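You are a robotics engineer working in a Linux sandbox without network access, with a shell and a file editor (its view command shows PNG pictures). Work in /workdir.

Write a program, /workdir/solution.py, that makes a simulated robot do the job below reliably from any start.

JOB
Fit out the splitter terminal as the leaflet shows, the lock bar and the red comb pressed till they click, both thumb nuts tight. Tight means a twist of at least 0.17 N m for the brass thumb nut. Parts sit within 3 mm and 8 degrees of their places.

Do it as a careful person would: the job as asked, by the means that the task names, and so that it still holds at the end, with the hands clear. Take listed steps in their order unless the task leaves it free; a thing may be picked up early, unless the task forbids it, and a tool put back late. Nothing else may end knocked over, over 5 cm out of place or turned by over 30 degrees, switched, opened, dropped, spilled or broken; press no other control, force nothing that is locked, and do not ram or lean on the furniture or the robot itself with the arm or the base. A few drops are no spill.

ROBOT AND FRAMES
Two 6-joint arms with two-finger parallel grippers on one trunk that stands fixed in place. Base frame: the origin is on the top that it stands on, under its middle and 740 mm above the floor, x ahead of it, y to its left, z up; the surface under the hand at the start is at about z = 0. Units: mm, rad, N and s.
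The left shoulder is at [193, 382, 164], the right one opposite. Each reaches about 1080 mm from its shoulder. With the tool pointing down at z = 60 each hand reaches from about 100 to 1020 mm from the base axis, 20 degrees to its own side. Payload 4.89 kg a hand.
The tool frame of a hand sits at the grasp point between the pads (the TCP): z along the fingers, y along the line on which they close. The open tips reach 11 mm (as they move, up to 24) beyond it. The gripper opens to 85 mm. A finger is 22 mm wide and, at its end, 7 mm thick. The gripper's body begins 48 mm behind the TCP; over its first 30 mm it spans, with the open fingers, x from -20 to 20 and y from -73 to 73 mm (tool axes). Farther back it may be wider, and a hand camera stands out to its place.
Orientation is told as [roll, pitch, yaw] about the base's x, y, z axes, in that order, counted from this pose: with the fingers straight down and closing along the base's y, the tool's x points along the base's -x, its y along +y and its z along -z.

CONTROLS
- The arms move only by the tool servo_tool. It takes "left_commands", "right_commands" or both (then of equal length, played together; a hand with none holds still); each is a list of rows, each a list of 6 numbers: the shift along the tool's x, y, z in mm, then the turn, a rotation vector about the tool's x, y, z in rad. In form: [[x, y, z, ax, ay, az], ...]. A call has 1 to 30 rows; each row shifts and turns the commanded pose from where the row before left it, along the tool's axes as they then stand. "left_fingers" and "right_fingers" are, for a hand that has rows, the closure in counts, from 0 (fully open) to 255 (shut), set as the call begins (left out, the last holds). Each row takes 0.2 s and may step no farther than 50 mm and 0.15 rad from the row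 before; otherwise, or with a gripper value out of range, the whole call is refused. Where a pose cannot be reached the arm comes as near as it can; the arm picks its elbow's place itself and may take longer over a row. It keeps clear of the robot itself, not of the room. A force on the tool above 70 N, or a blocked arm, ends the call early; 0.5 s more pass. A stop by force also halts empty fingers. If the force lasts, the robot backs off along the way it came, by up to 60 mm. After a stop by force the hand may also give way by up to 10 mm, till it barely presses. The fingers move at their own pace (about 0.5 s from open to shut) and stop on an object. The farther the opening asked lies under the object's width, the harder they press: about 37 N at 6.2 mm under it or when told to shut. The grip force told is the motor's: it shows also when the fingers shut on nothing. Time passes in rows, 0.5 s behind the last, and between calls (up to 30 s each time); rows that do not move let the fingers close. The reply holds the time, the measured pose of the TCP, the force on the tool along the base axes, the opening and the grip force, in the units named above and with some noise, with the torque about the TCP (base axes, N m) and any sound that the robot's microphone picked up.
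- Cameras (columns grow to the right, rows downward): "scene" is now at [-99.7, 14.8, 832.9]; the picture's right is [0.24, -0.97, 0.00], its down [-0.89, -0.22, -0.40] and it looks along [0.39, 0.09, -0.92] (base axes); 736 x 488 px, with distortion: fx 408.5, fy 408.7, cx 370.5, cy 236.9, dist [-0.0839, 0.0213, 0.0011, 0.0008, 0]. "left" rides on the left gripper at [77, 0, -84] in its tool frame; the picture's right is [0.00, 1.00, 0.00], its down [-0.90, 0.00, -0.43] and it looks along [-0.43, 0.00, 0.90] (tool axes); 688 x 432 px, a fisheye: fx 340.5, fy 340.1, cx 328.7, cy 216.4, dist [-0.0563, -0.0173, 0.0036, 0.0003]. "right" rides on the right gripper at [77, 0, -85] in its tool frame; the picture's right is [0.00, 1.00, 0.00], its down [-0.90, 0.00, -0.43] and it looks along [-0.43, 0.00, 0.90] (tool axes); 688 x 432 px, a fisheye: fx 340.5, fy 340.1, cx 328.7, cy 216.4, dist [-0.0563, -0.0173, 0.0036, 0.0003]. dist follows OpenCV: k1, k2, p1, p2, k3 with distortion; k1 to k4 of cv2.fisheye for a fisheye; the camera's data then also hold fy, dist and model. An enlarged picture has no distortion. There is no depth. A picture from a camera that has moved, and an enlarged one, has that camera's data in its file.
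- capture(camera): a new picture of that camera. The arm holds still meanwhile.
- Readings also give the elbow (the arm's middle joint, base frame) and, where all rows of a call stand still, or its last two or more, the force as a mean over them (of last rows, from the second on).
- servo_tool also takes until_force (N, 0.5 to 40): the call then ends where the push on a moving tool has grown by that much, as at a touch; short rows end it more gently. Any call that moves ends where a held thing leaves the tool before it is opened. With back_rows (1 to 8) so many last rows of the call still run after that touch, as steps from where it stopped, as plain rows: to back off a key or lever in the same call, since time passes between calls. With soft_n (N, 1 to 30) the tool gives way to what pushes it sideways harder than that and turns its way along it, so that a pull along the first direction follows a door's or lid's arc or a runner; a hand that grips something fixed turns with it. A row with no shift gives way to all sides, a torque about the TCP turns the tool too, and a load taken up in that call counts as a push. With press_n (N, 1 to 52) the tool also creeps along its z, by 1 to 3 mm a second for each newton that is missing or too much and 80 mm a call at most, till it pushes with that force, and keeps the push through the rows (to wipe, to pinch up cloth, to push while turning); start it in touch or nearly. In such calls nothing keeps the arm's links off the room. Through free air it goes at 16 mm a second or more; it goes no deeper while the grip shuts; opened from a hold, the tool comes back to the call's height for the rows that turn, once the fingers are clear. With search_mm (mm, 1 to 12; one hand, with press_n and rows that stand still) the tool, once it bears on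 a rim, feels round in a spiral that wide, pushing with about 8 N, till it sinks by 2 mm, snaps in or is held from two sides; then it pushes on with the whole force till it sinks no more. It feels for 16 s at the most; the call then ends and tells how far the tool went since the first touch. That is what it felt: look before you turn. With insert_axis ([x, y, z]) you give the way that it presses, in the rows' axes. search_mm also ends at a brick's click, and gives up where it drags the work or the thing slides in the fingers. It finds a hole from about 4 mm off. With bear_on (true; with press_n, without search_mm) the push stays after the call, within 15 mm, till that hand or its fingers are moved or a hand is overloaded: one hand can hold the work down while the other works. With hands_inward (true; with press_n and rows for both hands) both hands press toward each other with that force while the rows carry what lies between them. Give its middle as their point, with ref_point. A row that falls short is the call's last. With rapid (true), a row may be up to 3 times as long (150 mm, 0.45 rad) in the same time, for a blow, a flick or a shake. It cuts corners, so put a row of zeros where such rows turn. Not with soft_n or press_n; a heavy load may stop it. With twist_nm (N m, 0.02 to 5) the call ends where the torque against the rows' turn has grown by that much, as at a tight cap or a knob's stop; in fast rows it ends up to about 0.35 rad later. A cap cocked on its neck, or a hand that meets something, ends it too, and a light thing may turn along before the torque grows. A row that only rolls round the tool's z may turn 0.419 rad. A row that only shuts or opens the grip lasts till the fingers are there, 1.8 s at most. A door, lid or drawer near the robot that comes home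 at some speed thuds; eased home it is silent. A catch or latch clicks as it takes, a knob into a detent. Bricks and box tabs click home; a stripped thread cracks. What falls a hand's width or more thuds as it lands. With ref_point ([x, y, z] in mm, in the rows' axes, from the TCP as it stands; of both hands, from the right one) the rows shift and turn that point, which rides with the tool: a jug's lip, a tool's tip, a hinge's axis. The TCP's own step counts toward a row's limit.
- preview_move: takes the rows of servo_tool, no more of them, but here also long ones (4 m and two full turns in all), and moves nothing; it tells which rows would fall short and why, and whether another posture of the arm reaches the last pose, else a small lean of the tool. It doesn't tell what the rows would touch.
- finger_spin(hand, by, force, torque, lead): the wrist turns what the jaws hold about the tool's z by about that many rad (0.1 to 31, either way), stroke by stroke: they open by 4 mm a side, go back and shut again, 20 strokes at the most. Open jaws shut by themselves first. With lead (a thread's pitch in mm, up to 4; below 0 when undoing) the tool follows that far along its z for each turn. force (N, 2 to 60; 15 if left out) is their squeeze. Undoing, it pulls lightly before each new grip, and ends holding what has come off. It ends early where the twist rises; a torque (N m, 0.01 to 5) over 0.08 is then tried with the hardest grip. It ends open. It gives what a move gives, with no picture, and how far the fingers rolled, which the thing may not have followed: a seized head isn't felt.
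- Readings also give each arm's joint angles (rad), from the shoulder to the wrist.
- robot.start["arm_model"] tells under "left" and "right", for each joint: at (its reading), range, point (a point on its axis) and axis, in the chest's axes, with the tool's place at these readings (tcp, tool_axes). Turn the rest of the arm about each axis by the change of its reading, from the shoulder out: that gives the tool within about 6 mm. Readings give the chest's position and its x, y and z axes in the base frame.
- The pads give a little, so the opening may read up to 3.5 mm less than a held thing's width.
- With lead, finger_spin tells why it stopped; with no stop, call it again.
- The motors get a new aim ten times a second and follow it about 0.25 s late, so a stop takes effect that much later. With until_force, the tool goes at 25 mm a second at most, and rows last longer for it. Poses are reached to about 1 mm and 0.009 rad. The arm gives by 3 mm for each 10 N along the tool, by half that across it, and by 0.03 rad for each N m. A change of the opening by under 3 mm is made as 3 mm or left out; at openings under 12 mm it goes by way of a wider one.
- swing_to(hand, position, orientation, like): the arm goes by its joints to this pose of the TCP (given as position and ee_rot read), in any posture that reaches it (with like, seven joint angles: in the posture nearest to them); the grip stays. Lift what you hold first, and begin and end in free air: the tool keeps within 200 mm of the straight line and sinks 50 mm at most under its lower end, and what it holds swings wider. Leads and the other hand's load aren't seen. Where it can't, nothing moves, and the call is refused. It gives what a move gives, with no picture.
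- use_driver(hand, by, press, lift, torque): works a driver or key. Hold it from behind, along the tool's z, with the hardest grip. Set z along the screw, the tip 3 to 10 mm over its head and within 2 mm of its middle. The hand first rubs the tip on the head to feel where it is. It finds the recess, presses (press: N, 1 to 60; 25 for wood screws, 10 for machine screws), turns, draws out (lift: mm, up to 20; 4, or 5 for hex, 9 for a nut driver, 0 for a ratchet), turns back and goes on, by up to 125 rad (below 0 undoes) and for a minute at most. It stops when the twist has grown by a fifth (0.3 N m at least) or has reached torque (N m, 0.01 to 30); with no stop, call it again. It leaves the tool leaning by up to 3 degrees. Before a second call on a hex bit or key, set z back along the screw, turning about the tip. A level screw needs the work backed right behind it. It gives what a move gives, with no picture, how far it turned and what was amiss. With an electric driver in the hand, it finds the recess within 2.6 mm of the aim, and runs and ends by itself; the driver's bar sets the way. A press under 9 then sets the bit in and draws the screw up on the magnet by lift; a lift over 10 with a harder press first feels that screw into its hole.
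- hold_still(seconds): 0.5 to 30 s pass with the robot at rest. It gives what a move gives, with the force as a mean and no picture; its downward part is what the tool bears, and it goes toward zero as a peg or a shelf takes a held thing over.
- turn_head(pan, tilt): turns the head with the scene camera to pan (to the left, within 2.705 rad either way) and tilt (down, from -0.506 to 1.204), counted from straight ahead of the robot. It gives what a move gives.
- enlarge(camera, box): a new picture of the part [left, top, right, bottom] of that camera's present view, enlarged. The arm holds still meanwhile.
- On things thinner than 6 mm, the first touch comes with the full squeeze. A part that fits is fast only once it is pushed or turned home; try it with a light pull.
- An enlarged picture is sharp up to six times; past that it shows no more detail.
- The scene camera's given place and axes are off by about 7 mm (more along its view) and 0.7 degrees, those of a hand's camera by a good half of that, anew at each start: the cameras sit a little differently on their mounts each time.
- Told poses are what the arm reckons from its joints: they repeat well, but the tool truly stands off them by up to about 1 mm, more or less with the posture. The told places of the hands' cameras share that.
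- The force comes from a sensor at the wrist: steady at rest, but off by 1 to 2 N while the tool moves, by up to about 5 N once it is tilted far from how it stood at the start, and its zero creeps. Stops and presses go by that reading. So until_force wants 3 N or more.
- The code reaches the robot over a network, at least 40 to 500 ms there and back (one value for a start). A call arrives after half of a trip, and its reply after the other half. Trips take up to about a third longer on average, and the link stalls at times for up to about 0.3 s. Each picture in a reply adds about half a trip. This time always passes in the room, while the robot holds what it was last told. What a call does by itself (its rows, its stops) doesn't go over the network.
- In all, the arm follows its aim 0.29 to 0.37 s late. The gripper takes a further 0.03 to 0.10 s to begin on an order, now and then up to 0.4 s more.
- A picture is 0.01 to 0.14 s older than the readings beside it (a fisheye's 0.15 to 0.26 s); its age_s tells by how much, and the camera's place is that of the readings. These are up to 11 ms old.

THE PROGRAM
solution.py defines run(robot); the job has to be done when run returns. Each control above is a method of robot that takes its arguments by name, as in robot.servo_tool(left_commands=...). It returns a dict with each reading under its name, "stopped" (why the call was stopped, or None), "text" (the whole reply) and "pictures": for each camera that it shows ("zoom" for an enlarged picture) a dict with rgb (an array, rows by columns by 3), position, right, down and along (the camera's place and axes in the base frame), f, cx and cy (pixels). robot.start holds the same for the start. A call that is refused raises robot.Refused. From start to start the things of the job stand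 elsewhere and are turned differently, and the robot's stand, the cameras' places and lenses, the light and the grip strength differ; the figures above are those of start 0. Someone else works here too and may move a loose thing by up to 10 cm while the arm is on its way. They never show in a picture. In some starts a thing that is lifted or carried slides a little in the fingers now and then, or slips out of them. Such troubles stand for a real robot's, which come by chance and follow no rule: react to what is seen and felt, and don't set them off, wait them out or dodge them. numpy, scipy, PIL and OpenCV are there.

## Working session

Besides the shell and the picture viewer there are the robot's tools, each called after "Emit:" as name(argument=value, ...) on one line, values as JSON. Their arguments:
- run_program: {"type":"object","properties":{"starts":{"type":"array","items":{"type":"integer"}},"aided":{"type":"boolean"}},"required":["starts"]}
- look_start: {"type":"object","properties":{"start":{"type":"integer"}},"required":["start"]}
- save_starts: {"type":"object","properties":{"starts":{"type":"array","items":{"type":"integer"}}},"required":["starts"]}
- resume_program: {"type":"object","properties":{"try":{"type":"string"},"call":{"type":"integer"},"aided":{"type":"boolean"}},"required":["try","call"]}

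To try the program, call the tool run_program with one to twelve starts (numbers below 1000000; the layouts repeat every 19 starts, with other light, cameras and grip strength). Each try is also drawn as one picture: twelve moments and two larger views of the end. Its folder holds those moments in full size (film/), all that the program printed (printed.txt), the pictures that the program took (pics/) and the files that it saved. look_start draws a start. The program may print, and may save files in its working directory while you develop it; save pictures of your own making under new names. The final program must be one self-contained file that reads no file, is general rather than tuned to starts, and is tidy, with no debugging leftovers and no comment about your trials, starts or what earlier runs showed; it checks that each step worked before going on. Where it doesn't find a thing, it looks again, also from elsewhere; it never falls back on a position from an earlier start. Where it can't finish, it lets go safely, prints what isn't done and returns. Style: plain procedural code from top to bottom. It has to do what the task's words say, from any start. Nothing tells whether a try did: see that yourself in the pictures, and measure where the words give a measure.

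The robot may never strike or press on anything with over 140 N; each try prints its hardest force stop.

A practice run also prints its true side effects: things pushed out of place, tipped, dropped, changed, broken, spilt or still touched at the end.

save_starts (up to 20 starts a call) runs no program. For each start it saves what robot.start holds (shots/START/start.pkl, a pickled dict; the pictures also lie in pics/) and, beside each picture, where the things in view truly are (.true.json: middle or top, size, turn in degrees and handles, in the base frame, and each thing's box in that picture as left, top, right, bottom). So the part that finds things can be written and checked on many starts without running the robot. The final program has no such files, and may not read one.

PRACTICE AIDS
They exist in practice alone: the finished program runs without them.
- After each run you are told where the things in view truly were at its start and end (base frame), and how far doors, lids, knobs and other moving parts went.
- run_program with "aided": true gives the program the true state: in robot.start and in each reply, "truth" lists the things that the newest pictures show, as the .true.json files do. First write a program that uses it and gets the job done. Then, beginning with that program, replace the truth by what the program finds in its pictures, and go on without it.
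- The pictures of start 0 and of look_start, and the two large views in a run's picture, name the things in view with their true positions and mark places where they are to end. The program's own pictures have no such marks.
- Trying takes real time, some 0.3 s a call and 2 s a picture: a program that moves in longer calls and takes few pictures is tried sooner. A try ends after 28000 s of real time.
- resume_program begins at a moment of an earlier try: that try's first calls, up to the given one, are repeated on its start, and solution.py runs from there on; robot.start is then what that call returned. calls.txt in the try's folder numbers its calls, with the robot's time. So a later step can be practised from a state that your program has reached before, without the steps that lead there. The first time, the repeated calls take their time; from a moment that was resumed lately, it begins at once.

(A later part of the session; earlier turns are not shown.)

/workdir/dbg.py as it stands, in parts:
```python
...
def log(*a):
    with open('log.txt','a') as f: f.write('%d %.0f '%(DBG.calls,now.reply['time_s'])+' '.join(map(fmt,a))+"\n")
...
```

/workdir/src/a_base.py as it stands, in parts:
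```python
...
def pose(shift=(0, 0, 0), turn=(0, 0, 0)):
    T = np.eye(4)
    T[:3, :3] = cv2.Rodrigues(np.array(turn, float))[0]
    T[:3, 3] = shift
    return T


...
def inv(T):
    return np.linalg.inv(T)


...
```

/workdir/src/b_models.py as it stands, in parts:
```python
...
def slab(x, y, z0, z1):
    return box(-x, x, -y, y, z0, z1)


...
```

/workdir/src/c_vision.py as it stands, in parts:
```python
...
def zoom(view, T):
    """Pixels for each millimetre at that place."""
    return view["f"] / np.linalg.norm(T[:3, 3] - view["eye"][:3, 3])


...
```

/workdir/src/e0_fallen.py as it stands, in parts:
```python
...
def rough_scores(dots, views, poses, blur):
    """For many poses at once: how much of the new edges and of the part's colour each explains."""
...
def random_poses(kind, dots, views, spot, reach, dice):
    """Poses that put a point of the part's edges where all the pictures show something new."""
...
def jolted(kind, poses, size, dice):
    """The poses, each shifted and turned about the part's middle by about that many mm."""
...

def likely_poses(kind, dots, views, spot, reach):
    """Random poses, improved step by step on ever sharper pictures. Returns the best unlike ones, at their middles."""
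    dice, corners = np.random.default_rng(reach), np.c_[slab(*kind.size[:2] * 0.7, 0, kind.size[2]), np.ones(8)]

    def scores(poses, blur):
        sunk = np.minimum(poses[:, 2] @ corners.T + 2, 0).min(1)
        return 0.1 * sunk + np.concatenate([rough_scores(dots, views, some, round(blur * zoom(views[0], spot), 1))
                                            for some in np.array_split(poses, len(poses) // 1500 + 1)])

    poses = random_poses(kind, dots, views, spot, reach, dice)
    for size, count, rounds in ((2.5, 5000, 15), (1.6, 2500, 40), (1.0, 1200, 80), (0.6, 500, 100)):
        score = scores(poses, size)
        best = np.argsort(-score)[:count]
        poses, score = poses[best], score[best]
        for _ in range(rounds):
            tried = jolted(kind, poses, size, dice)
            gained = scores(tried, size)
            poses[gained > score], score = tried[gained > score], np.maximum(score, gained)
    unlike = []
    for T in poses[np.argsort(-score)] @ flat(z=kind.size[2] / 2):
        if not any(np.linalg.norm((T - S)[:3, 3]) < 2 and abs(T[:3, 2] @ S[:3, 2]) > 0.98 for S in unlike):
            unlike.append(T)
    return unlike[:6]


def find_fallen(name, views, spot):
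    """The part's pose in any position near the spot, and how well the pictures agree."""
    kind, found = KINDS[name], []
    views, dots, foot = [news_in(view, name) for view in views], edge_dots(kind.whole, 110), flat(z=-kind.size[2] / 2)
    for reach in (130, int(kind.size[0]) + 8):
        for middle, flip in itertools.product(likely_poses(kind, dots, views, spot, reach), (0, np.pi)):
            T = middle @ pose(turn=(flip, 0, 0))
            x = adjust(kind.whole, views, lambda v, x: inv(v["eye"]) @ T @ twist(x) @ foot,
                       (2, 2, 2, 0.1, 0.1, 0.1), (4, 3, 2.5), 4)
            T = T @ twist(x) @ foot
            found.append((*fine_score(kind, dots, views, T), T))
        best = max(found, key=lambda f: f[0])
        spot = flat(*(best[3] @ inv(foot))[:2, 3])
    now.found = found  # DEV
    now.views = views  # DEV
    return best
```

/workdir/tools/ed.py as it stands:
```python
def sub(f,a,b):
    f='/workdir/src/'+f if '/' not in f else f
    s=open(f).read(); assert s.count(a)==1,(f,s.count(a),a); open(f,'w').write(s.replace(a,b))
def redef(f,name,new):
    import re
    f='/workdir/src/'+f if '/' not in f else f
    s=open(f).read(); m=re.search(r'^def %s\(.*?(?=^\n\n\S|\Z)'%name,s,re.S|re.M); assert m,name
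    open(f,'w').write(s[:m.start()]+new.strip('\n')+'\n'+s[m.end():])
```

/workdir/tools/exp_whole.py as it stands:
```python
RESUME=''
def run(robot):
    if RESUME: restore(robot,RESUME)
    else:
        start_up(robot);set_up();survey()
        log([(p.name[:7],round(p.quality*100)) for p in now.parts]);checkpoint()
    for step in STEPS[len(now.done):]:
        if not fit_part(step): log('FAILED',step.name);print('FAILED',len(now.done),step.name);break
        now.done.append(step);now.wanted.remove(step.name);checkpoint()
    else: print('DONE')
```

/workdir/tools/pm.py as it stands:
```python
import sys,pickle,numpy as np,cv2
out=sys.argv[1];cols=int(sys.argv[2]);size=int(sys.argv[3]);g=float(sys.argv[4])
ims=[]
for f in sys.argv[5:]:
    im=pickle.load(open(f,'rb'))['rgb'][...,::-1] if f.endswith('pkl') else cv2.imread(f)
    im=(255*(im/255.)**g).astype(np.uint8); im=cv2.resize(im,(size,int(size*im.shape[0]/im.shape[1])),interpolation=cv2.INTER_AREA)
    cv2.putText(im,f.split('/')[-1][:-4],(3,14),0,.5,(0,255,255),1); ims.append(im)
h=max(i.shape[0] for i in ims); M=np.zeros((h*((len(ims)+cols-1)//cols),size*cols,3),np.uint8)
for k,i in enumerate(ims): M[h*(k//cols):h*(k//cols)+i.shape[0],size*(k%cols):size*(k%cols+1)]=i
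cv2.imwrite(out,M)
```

View /workdir/v/a.png

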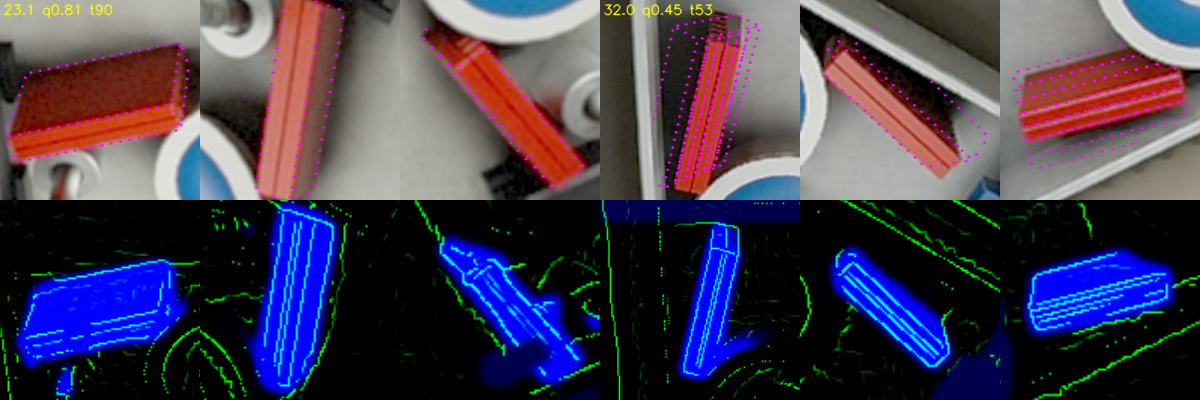

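```bash
cd /workdir && python - <<'E'
import sys;sys.path.insert(0,'/workdir/tools')
from ed import *
redef('e0_fallen.py','likely_poses','''
def best_of_each_tilt(poses, score, count):
    """Indices of the best poses among the upright ones, the leaning, the lying, and so on."""
    order = np.argsort(-score)
    band = np.round(np.arccos(np.clip(poses[order, 2, 2], -1, 1)) / (np.pi / 6))
    return [order[band == k][:count] for k in range(7)]


def likely_poses(kind, dots, views, spot, reach):
    """Random poses, improved step by step on ever sharper pictures. Returns the best of them."""
    dice, corners = np.random.default_rng(reach), np.c_[slab(*kind.size[:2] * 0.7, 0, kind.size[2]), np.ones(8)]

    def scores(poses, blur):
        sunk = np.minimum(poses[:, 2] @ corners.T + 2, 0).min(1)
        return 0.1 * sunk + np.concatenate([rough_scores(dots, views, some, round(blur * zoom(views[0], spot), 1))
                                            for some in np.array_split(poses, len(poses) // 1500 + 1)])

    poses = random_poses(kind, dots, views, spot, reach, dice)
    for size, count, rounds in ((2.5, 800, 15), (1.6, 400, 40), (1.0, 200, 80), (0.6, 80, 100)):
        score = scores(poses, size)
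        best = np.concatenate(best_of_each_tilt(poses, score, count))
        poses, score = poses[best], score[best]
        for _ in range(rounds):
            tried = jolted(kind, poses, size, dice)
            gained = scores(tried, size)
            poses[gained > score], score = tried[gained > score], np.maximum(score, gained)
    return poses[np.concatenate(best_of_each_tilt(poses, score, 1))]
''')
sub('e0_fallen.py','''        for middle, flip in itertools.product(likely_poses(kind, dots, views, spot, reach), (0, np.pi)):
            T = middle @ pose(turn=(flip, 0, 0))
''','''        for start, flip in itertools.product(likely_poses(kind, dots, views, spot, reach), (0, np.pi)):
            T = start @ inv(foot) @ pose(turn=(flip, 0, 0))
''')
E
cd tools; rm -f ../v/*; export OMP_NUM_THREADS=1 OPENBLAS_NUM_THREADS=1; time python d21.py 028 | cut -c1-80
```

```text
19.0 green a g2.49/2.46 q0.78 c0.88 tilt 0 err 1.1 true tilt 0 13s
19.1 blue ad g1.99/1.95 q0.78 c0.56 tilt 1 err 1.2 true tilt 0 14s
19.2 thumb n g2.07/1.41 q0.79 c0.75 tilt 93 [268. 108.  17.] 18s
19.3 spacer g1.82/1.78 q0.61 c0.68 tilt 1 err 1.8 true tilt 0 16s
19.6 spacer g2.24/2.16 q0.78 c0.65 tilt 0 err 98.6 true tilt 90 19s
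21.0 drum g0.82/-0.06 q0.77 c0.00 tilt 179 err 1.3 true tilt 180 22s
21.1 splitte g1.68/1.17 q0.76 c0.32 tilt 6 err 0.6 true tilt 5 19s
21.2 spacer g1.14/1.10 q0.77 c0.30 tilt 90 err 1.5 true tilt 90 20s
21.3 comb g4.44/2.52 q0.92 c0.96 tilt 9 [ 375. -211.    5.] 17s
21.4 thumb n g2.50/1.90 q0.80 c0.93 tilt 91 [296. 257.  14.] 21s
21.5 thumb n g2.73/2.21 q0.85 c0.98 tilt 49 [ 268. -326.   12.] 21s
21.6 spacer g1.63/1.61 q0.77 c0.45 tilt 90 err 1.4 true tilt 90 20s
23.0 cassett g1.84/1.22 q0.75 c0.42 tilt 35 err 0.7 true tilt 35 26s
23.1 comb g2.31/1.85 q0.82 c0.95 tilt 90 [317.  47.  17.] 16s
23.2 cover g1.03/0.44 q0.83 c0.08 tilt 142 err 42.2 true tilt 42 19s
23.3 thumb n g2.56/1.87 q0.75 c0.90 tilt 179 [326. 265.   9.] 19s
23.4 thumb n g2.70/2.17 q0.75 c0.98 tilt 178 [326. 265.  10.] 21s
24.0 blue ad g2.33/2.33 q0.75 c0.89 tilt 167 err 0.5 true tilt 13 14s
24.1 lock ba g2.17/2.04 q0.83 c0.70 tilt 3 err 0.4 true tilt 3 20s
24.2 splitte g1.67/1.08 q0.75 c0.30 tilt 27 err 0.6 true tilt 25 17s
24.3 comb g4.38/2.22 q0.87 c0.94 tilt 1 [210. 260.   2.] 15s
24.4 thumb n g2.68/1.86 q0.84 c0.97 tilt 50 [ 185. -204.   12.] 19s
24.5 thumb n g2.57/1.84 q0.78 c0.97 tilt 50 [ 185. -204.   12.] 20s
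24.6 spacer g1.81/1.81 q0.64 c0.69 tilt 91 err 0.7 true tilt 90 18s
24.7 spacer g1.67/1.65 q0.56 c0.72 tilt 92 err 68.6 true tilt 0 20s
28.0 lock ba g2.31/2.27 q0.86 c0.78 tilt 90 err 1.0 true tilt 91 20s
28.1 grommet g1.81/1.72 q0.73 c0.67 tilt 152 err 1.0 true tilt 153 12s
28.2 thumb n g2.88/2.07 q0.83 c0.95 tilt 180 [ 375. -229.   13.] 20s
28.3 cover g1.10/-0.12 q0.64 c0.17 tilt 0 err 1.2 true tilt 0 20s
28.4 thumb n g2.80/1.95 q0.91 c0.99 tilt 1 [222.  67.  11.] 18s
28.6 spacer g1.63/1.61 q0.63 c0.61 tilt 90 err 1.9 true tilt 90 18s
28.7 spacer g1.65/1.55 q0.60 c0.64 tilt 87 err 1.7 true tilt 90 17s
32.0 comb g2.01/1.57 q0.69 c0.88 tilt 104 [ 299. -241.   17.] 15s
32.1 cover g1.32/0.37 q0.74 c0.25 tilt 3 err 1.6 true tilt 3 19s
32.2 thumb n g2.39/1.76 q0.79 c0.96 tilt 92 [384. -19.  18.] 21s
32.3 thumb n g2.54/1.76 q0.81 c0.95 tilt 90 [ 195. -370.   13.] 21s
real	5m40.579s
user	10m50.787s
sys	0m1.124s
```

```bash
cd /workdir && python - <<'E'
import glob,re
for d in sorted(glob.glob('runs/02[2-8]*')):
    L=open(d+'/log.txt').read().split('\n');out=[]
    for l in L:
        w=l.split(' ',2)
        if len(w)<3: continue
        t=w[2]
        if t.startswith('insert lock') or t.startswith('insert comb'): out.append('| %s %s'%(t.split()[1],t.split('short ')[1].split()[0]))
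        if t.startswith('touch'): out.append('T'+':'.join(t.split()[1:]))
        if t.startswith('press'): out.append('p%s/%s%s'%(t.split()[1],re.findall(r'[-\d.]+',t)[3].split('.')[0],'*' if 'True' in t else ''))
    print(d[5:],' '.join(out))
E
grep -n "insert lock" -B6 -A12 runs/027_start36/log.txt | cut -c1-200
```

```text
022_start19 | lock 0.41 T0:0.06 p-1.44/18* | comb 3.40 T0:3.05 p2.65/17 p1.05/26*
022_start20 | lock 1.22 T0:0.07 p-0.43/20 p-1.23/30* | comb 1.97 T0:1.47 p1.07/20 p-0.13/32*
022_start21 | lock 1.68 T0:0.25 p-1.35/16* | comb 2.20 T0:1.56 p1.16/18 p-0.04/29*
022_start22 | lock 0.92 T0:0.41 p-0.09/19 p-1.09/26*
023_start19 
67-175 303 CHECKPOINT
68-179 313 look lock bar 1.00 1.00
69-183 320 take lock bar right True short -0.30 width 12.00 26.60 [-1.7 0.1 0.5]
70-184 320 grip [0.2 -0.05 -0.02 0.02 0.27 0.69] 0.89
71-188 326 load [0.16 -0.11 0.02 0.04 -0.07 0.63] 0.89 [0.2, 0.0, -0.1, 0.89] [0.0, 3.7, -0.8, 0.89] [0.2, 0.1, -0.2, 0.89] [0.3, 1.1, -30.6, 0.9]
72-188 326 seat [-0.35 0.73 0. -0.12 0.22 -1.43]
73:190 330 insert lock bar miss [-0.27 0.04 -1.99] short 2.82 [-1.7 -0.1 2.1] stopped in row 8 (right hand)
74-194 336 touch 0 3.54
75-195 338 press 2.94 [-4.6 -2.4 17.2] False
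76-196 340 press 2.74 [-7.5 -4.7 31.3] False
77-197 342 TEXT ['heard: snap']
78-197 342 STOP ['stopped in row 6 (right hand): the force on the tool passed its limit at 214 N (the readings are from after the stop); the commanded pose is now the measured one']
79-197 342 press -0.96 [-1.7 0.7 2.2] True
80-202 347 seat [0.06 -0.21 0.05 -0.65 -0.04 0.2 ]
81-202 347 seated [-0.96 0.27 0.27 -0.3 -2.2 2.74] 1.00
82-202 347 CHECKPOINT
83-206 357 look grommet 0.92 0.92
84-210 364 take grommet left True short -0.20 width 13.90 26.70 [-0.2 -0.4 0.2]
85-211 364 grip [-0.07 -0.34 0.05 -0.08 0.09 -0.45] 0.56Traceback (most recent call last):
  File "<stdin>", line 3, in <module>
FileNotFoundError: [Errno 2] No such file or directory: 'runs/024_start19/log.txt'
```

```bash
cd /workdir && cat > tools/pr.py <<'E'
import glob,re,sys,os
for d in sorted(sum([glob.glob('/workdir/runs/'+a+'*') for a in sys.argv[1:]],[])):
    if not os.path.exists(d+'/log.txt'): continue
    L=open(d+'/log.txt').read().split('\n');out=[]
    for l in L:
        w=l.split(' ',2)
        if len(w)<3: continue
        t=w[2]
        if t.startswith('insert lock') or t.startswith('insert comb'): out.append('| %s %s'%(t.split()[1],t.split('short ')[1].split()[0]))
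        if t.startswith('touch'): out.append('T'+':'.join(t.split()[1:]))
        if t.startswith('press'): out.append('p%s/%s%s'%(t.split()[1],re.findall(r'[-\d.]+',t)[3].split('.')[0],'*' if 'True' in t else ''))
    print(d[14:],' '.join(out))
E
python tools/pr.py 026 027 028; grep -A14 '^#190 ' runs/027_start36/texts.txt | cut -c1-160 | grep -v left_; python tools/pm.py v/b.png 3 520 0.8 runs/027_start36/d188_load.jpg runs/027_start36/d202_seated.jpg runs/027_start33/d*_load.jpg 2>/dev/null; python tools/pm.py v/b.png 2 688 0.9 runs/027_start36/d188_load.jpg runs/027_start36/d202_seated.jpg
```

```text
026_start23 | lock 5.44 | lock 0.55 T0:0.20 p-1.20/16* | comb 1.91 T0:1.51 p1.21/19 p-0.09/27*
026_start24 | lock 0.77 T0:-0.08 p-1.38/17* | comb 2.23 T0:1.35 p1.05/18 p0.95/30 p-0.05/38*
026_start25 
026_start26 | lock 0.75 T0:0.23 p-0.27/19 p-1.37/29* | comb 1.71 T0:1.63 p1.23/17 p-0.07/28*
026_start27 | lock -0.31 T0:-0.96 p-1.26/21 p-1.46/35 p-1.46/43 T110:-0.99 p-1.29/18 p-1.49/32 p-1.49/39 T-110:-1.23 p-1.53/21 p-1.73/37 p-1.73/46 T0:-1.26 p-1.56/24 p-1.66/38 p-1.76/49
026_start28 | lock 0.97 T0:-0.05 p-0.55/20 p-1.55/31* | comb 1.67 T0:1.28 p0.78/19 p-0.02/30*
027_start25 | lock 0.80 T0:-0.01 p-1.31/15* | comb 1.67 T0:1.33 p0.93/18 p-0.27/27*
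027_start29 | lock 1.55 T0:1.06 p0.56/16 p0.36/26 p-0.64/34* | comb 1.72 T0:1.17 p0.77/19 p-0.03/30*
027_start30 | lock 0.20 T0:0.28 p-0.12/20 p-1.12/30*
027_start31 | lock 0.58 T0:0.48 p-0.12/20 p-1.12/29*
027_start32 | lock 0.62 T0:0.25 p-0.25/20 p-1.25/32* | comb 1.78 T0:1.46 p1.06/19 p-0.04/30*
027_start33 | lock 0.20 T0:0.64 p-0.86/17* | comb 2.02 T0:1.18 p0.88/16 p0.48/26 p-0.62/34*
027_start34 | lock 0.97 T0:0.08 p-1.52/18*
027_start35 | lock 1.23 T0:-0.18 p-0.68/20 p-1.58/29*
027_start36 | lock 2.82 T0:3.54 p2.94/17 p2.74/31 p-0.96/2*
027_start37 
028_start19 
028_start21 | lock 1.00 T0:0.25 p-1.15/16*
028_start23 | lock 1.32 T0:0.22 p-1.08/15*
028_start24 
028_start28 
028_start32 | lock 0.72 T0:0.35 p-0.15/20 p-1.15/29*
#190 servo_tool {'right_commands': (8, array([ 0.04, -0.07, 15.  ,  0.  , -0.  ,  0.  ])), 'until_force': 10}
time_s: 329.9
right_position: [252.1, 28.8, 54.6]
right_ee_rot: [0.005, -0.007, -1.579]
right_force: [-1.7, -0.1, 2.1]
right_moment: [-0.15, -0.13, 0.05]
right_gripper_width: 12.0
```

View /workdir/v/b.png

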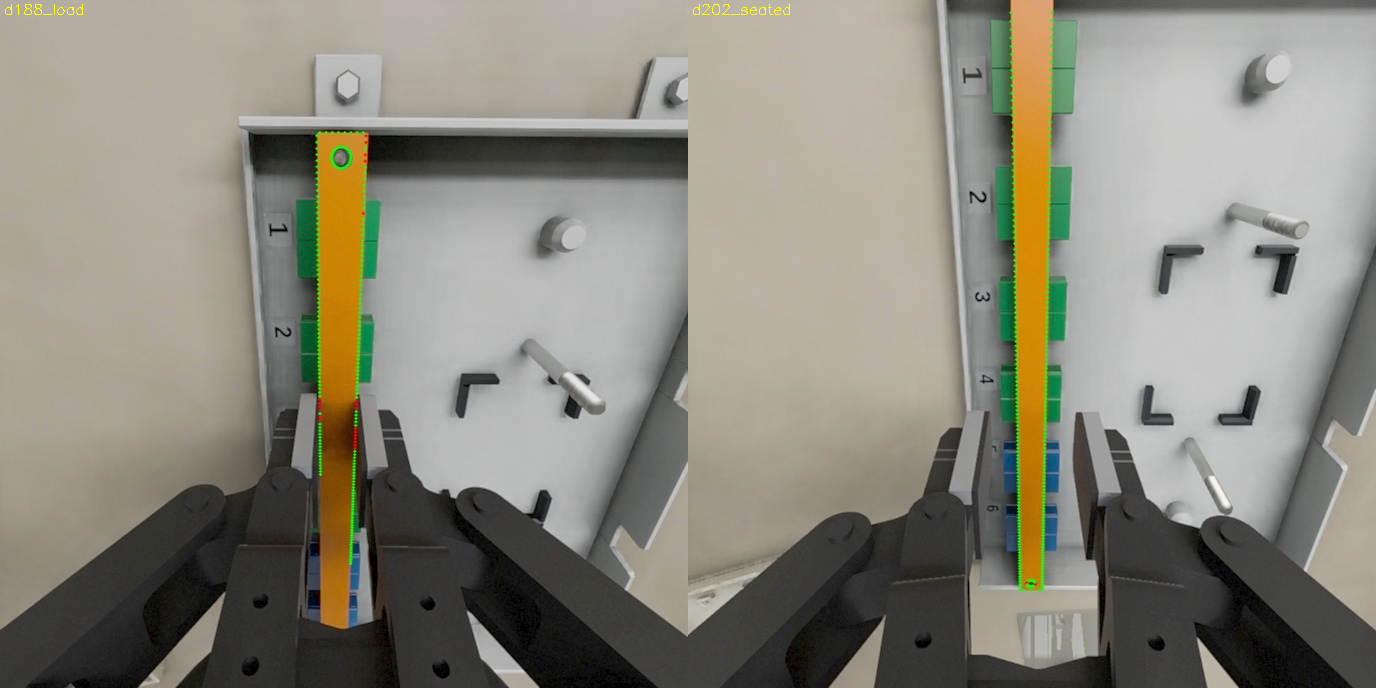

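```bash
cd /workdir && python - <<'E'
import glob,re,os,numpy as np,collections
np.set_printoptions(precision=2,suppress=True,linewidth=200)
S=collections.defaultdict(list);I=collections.defaultdict(list);W=collections.defaultdict(list);K=collections.defaultdict(list)
for d in sorted(glob.glob('runs/02[6-8]*')):
    for l in open(d+'/log.txt'):
        w=l.split(' ',2);t=w[2].strip();v=[float(x) for x in re.findall(r'-?\d+\.?\d*',t)]
        if t.startswith('take') and 'failed' not in t: k=t.split(' left')[0].split(' right')[0][5:];W[k].append(v[1]) if 'True' in t else 0
        if t.startswith('seated'): S[k].append(v)
        if t.startswith('insert'): I[k].append(v[3])
        if t.startswith('look'): K[t[5:].rsplit(' ',2)[0]].append(v[0])
for k,v in S.items():
    v=np.array(v);print('%-14s'%k,len(v),'q',np.percentile(v[:,6],[0,10,50]),'max|d|',np.abs(v[:,:6]).max(0).round(1),'short',np.percentile(I[k],[0,50,90]).round(1),'w',min(W[k]),max(W[k]),'look',np.percentile(K[k],[5,20,50]))
E
```

```text
green adapter  83 q [0.83 0.86 0.9 ] max|d| [0.6 0.6 0.8 1.9 4.2 5.3] short [-0.7  0.   2.2] w 19.1 27.7 look [0.66 0.75 0.87]
blue adapter   39 q [0.72 0.84 0.91] max|d| [1.1 1.4 0.8 1.4 5.2 3.9] short [-0.5  0.2  9.2] w 27.1 27.7 look [0.65 0.8  0.88]
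lock bar       17 q [0.67 0.94 0.98] max|d| [1.6 0.4 0.7 0.3 3.6 2.7] short [-0.3  0.8  1.9] w 11.9 12.1 look [0.89 0.93 0.99]
grommet        30 q [0.77 0.8  0.85] max|d| [0.4 0.5 0.4 2.3 3.4 3.5] short [-0.8 -0.3 11.8] w 5.9 14.4 look [0.35 0.73 0.81]
drum           26 q [0.94 0.94 0.97] max|d| [0.6 1.6 1.4 1.2 4.3 0. ] short [-0.5  0.1  0.3] w 50.3 51.6 look [0.86 0.93 0.95]
splitter       13 q [0.64 0.72 0.78] max|d| [ 1.   0.5  1.   1.2 10.6  3.7] short [-0.6 -0.1  3.7] w 45.9 46.1 look [0.54 0.65 0.73]
spacer         25 q [0.68 0.76 0.85] max|d| [1.  0.4 0.1 0.5 0.6 0. ] short [-1.2 -0.4  0. ] w 14.7 16.1 look [0.12 0.6  0.7 ]
cassette       11 q [0.82 0.84 0.86] max|d| [0.7 0.8 0.3 0.8 6.  3.9] short [-0.5  0.  12. ] w 55.9 56.2 look [0.71 0.78 0.83]
comb           8 q [0.83 0.84 0.93] max|d| [1.2 0.2 0.4 0.4 4.4 5.1] short [1.7 1.8 2.1] w 23.9 24.2 look [0.61 0.72 0.79]
cover          7 q [0.63 0.64 0.67] max|d| [1.6 0.8 0.6 2.7 2.4 2.1] short [-0.2  0.3  7.3] w 11.9 12.1 look [0.42 0.49 0.54]
thumb nut      14 q [0.8  0.82 0.86] max|d| [1.1 1.2 0.3 1.  1.6 0. ] short [ 5.4  6.6 16.9] w 24.0 25.0 look [0.43 0.81 0.9 ]
```

```bash
cd /workdir; ls; wc -l src/*.py dbg.py exp.py tools/exp_whole.py; cat mk; cat src/a_base.py src/b_models.py
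```

```text
__pycache__
dbg.py
exp.py
meas
mk
pics
runs
shots
solution.py
src
start0
tools
v
   62 src/a_base.py
  131 src/b_models.py
  212 src/c_vision.py
  171 src/d_find.py
  160 src/e0_fallen.py
  244 src/e_arm.py
  177 src/f_look.py
  116 src/g_grasp.py
  172 src/h_fetch.py
  168 src/i_seat.py
   27 dbg.py
   29 exp.py
   10 tools/exp_whole.py
 1679 total
#!/bin/sh
cd /workdir; cat src/*.py dbg.py exp.py > solution.py; python -m py_compile solution.py
"""Fit out the splitter terminal: find the parts, seat them in the leaflet's order, check each."""
import itertools
from types import SimpleNamespace

import cv2
import numpy as np
from scipy.optimize import least_squares
from scipy.spatial import ConvexHull
from scipy.spatial.transform import Rotation

# All that is known at the moment: the robot, its last reply, the bench and the parts.
now = SimpleNamespace()


# ---------------------------------------------------------------- poses (4 x 4, mm and rad)

def pose(shift=(0, 0, 0), turn=(0, 0, 0)):
    T = np.eye(4)
    T[:3, :3] = cv2.Rodrigues(np.array(turn, float))[0]
    T[:3, 3] = shift
    return T


def flat(x=0, y=0, z=0, yaw=0):
    return pose((x, y, z), (0, 0, yaw))


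def twist(six):
    return pose(six[:3], six[3:])


def six_of(T):
    return np.r_[T[:3, 3], Rotation.from_matrix(T[:3, :3]).as_rotvec()]


def inv(T):
    return np.linalg.inv(T)


def carry(T, points):
    return np.asarray(points, float) @ T[:3, :3].T + T[:3, 3]


def yaw_of(T):
    return np.arctan2(T[1, 0], T[0, 0])


def apart(A, B):
    """Distance between two poses, seen from above."""
    return np.hypot(*(A[:2, 3] - B[:2, 3]))


def near_pose(A, B, shift, turn):
    return (np.abs(six_of(inv(A) @ B)) < np.repeat((shift, turn), 3)).all()


def unit(v):
    return v / np.maximum(np.linalg.norm(v, axis=-1, keepdims=True), 1e-9)


DOWN = pose(turn=(0, np.pi, 0))


# ---------------------------------------------------------------- shapes of the things

def rect(x0, x1, y0, y1, z):
    return [(x0, y0, z), (x1, y0, z), (x1, y1, z), (x0, y1, z)]


def ring(x, y, r, z, corners=32):
    return [(x + r * np.cos(a), y + r * np.sin(a), z)
            for a in np.arange(corners) * 2 * np.pi / corners]


def box(x0, x1, y0, y1, z0, z1):
    return rect(x0, x1, y0, y1, z0) + rect(x0, x1, y0, y1, z1)


def rod(x, y, r, z0, z1):
    return ring(x, y, r, z0) + ring(x, y, r, z1)


def both(solids):
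    return solids + [np.array(s) * (1, -1, 1) for s in solids]


def four(solids):
    return both(solids + [np.array(s) * (-1, 1, 1) for s in solids])


def shape(solids, marks=()):
    """Edges of convex solids and of outlines drawn on them (anticlockwise), with the faces at each edge."""
    ends, faces, owner, hulls = [], [], [], []
    for k, solid in enumerate(solids):
        hull = ConvexHull(solid)
        hulls.append(np.unique(hull.equations.round(6), axis=0))
        for f, (corners, neighbours) in enumerate(zip(hull.simplices, hull.neighbors)):
            for c, g in enumerate(neighbours):
                a, b = hull.equations[f, :3], hull.equations[g, :3]
                if g > f and a @ b < 0.9999:
                    ends.append(hull.points[np.delete(corners, c)])
                    faces.append((a, b))
                    owner.append(k)
    for mark in map(np.array, marks):
        facing = unit(np.cross(mark, np.roll(mark, -1, axis=0)).sum(0)) if len(mark) > 2 else (0, 0, 1)
        for a, b in zip(mark, np.roll(mark, 1, axis=0)):
            ends.append((a, b))
            faces.append((facing, (0, 0, 0)))
            owner.append(-1)
    return SimpleNamespace(ends=np.array(ends, float), faces=np.array(faces, float), owner=np.array(owner),
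                           sharp=np.array([np.dot(a, b) < 0.9 for a, b in faces]), hulls=hulls, solids=solids)


def housing_shape():
    """Origin on the bench between the two studs, x toward the back wall, y to the left."""
    solids = both([
        rod(0, 58, 2.95, 5, 53) + ring(0, 58, 2, 53.9),                              # stud
        rod(0, 105, 6, 5, 13.8) + ring(0, 105, 4, 16.8),                             # peg
        rod(-83, 129.1, 2, 24.5, 31.8) + ring(-83, 129.1, 1.2, 33.3),                # pin
        box(-112, 65, 137.3, 139.5, 5, 31),                                          # side wall
        box(62, 65, 53.5, 137.3, 5, 29) + rect(62.45, 64.55, 54.65, 137.3, 31),      # back wall
        box(62, 65, 36.5, 53.5, 5, 14.8)])                                           # notch
    solids += four([
        box(23.55, 26.95, 24.1, 40.5, 5, 9) + rect(24.6, 26.95, 24.1, 40.5, 10.8),   # brackets
        box(12.1, 26.95, 40.5, 43.9, 5, 9) + rect(12.1, 26.95, 41.55, 43.9, 10.8)])
    solids += [box(62, 65, -36.5, 36.5, 5, 29) + rect(62.45, 64.55, -35.35, 35.35, 31),
               box(-115.1, -112.1, -137.3, 137.3, 5, 10.6),                          # front wall
               box(-87.95, -78.05, -135.2, 135.2, 5, 14.1)]                          # port rail
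    solids += both([box(-87.95, -78.05, 123.5, 135.2, 14.1, 24.5)])
    solids += [box(-87.95, -78.05, y - 2.5, y + 2.5, 14.1, 24.5) for y in (-84, -42, 0, 42, 84)]
    for port in (21, 63, 105):
        jaws = four([box(1.9, 4.95, 13.3, 18.5, 14.1, 22.6) + rect(3, 4.95, 14.45, 18.5, 24.5)])
        solids += both([jaw + np.array((-83, port, 0)) for jaw in jaws])
    return shape(solids)


def slab(x, y, z0, z1):
    return box(-x, x, -y, y, z0, z1)


def holes(x, r, z):
    return [ring(-x, 0, r, z), ring(x, 0, r, z)]


def underside(marks):
    return [np.array(mark)[::-1] for mark in marks]


def part_kind(solids, marks=(), turns=True, tip=2.5, widths=None, shifts=(0,), near=None, whole=None):
    """Origin in the middle of the underside, x the long way. It is held across y (or across x, if a
    second width is given), with the finger tips that far over its underside, at one of the shifts.
    near is a finer shape for close pictures, whole the shape from all sides."""
    kind = shape(solids, marks)
    kind.size, kind.turns, kind.tip, kind.shifts = np.vstack(solids).max(0), turns, tip, shifts
    kind.widths, kind.near, kind.whole = widths or (2 * kind.size[1],), near or kind, whole or near or kind
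    return kind


HOUSING = housing_shape()
SHELL = shape([box(-115, -112, -139.5, 139.5, 0, 10.6), box(-112, 65, -139.5, 139.5, 0, 31),
               box(24, 50, -163, 163, 0, 8), box(-86, -60, -163, 163, 0, 8)])
ADAPTER = part_kind([slab(12.7, 13.5, 0, 9.2), box(12.7, 17.2, -1.2, 1.2, 0, 9.2), box(-17.2, -12.7, -1.2, 1.2, 0, 9.2)],
                    widths=(27, 34.4))
GROMMET = both([box(-12, 12, 1.9, 7, 0, 16)]) + [slab(8.1, 1.9, 2, 16)]
KINDS = {
    "green adapter": ADAPTER,
    "blue adapter": ADAPTER,
    "lock bar": part_kind([slab(135, 6, 0, 10)], holes(129.5, 2.4, 10), shifts=(48, 70, 95, 122)),
    "grommet": part_kind(GROMMET, tip=5, widths=(14, 24), whole=shape(GROMMET, [
        carry(flat(yaw=yaw) @ pose((0, -7, 9), (np.pi / 2, 0, 0)), ring(0, 0, 4.7, 0, 16)) for yaw in (0, np.pi)])),
    "drum": part_kind([rod(0, 0, 26, 18.5, 20), rod(0, 0, 23, 0, 18.5)],
                      [ring(0, 0, r, 20) for r in (21, 10, 6.4)] + underside([ring(0, 0, 7, 0)]), turns=False, tip=9),
    "splitter": part_kind([slab(40, 23, 0, 14)], [rect(-30.2, 30.2, -16.2, 16.2, 14)], tip=4, shifts=(0, 22, -22)),
    "spacer": part_kind([ring(0, 0, 8, 17.3) + [(0, 0, 13)]],       # its top alone: the side mirrors the bench
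                        [ring(0, 0, 4.2, 18), ring(0, 0, 3.3, 17.3)], turns=False, tip=6,
                        whole=shape([rod(0, 0, 8, 0, 18)], [ring(0, 0, 3.8, 18)] + underside([ring(0, 0, 3.8, 0)]))),
    "cassette": part_kind(
        both([box(-70, 70, 25, 28, 0, 11.3)]) + [box(67, 70, -25, 25, 0, 11.3), box(-70, -67, -25, 25, 0, 11.3),
                                                 slab(67, 25, 0, 2), rod(58, 0, 7, 2, 11.3), rod(-58, 0, 7, 2, 11.3)]
        + four([box(20.6, 23.1, 7, 15, 2, 6.7), box(12, 20.6, 12.6, 15, 2, 6.7)]), holes(58, 3.5, 11.3),
        tip=3, shifts=(0, 25, -25, 50, -50)),
    "comb": part_kind([slab(20, 12, 0, 7.5)], tip=3.5, widths=(24, 40), near=shape(
        [slab(20, 12, 0, 4)] + [box(-20, 20, y - 0.5, y + 0.5, 4, 7.5) for y in np.linspace(-11.5, 11.5, 7)]),
        whole=shape([slab(20, 12, 0, 7.5)], [[(-20, y, 7.5), (20, y, 7.5)] for y in np.linspace(-11.5, 11.5, 7)[1:-1]])),
    "cover": part_kind([slab(70, 28, 0, 3), slab(12, 6, 3, 14) + rect(-11, 11, -5, 5, 15)], holes(58, 3.5, 3),
                       tip=5.5, widths=(12, 24)),
    "thumb nut": part_kind([rod(0, 0, 12.2, 5.5, 18)], [ring(0, 0, 3.3, 18)], turns=False, tip=7, widths=(24.8,),
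                           whole=shape([rod(0, 0, 12.2, 5.5, 18), rod(0, 0, 8, 0, 5.5)],
                                       [ring(0, 0, 3.3, 18)] + underside([ring(0, 0, 3.3, 0)])))}
BAR_ENDS = shape([], holes(129.5, 2.4, 10) + [[(x, -6, 10), (x, 6, 10)] for x in (-135, 135)])
LEAFLET = shape([box(0, 310, -210, 210, -3, 0)],
                [rect(7, 94.5, -202, 202, 0), rect(7, 94.5, -40.5, 121.5, 0), rect(11, 77, -172.5, -69, 0)])
LEAFLET_LEAN = pose(turn=(0, -1.06, 0))
```

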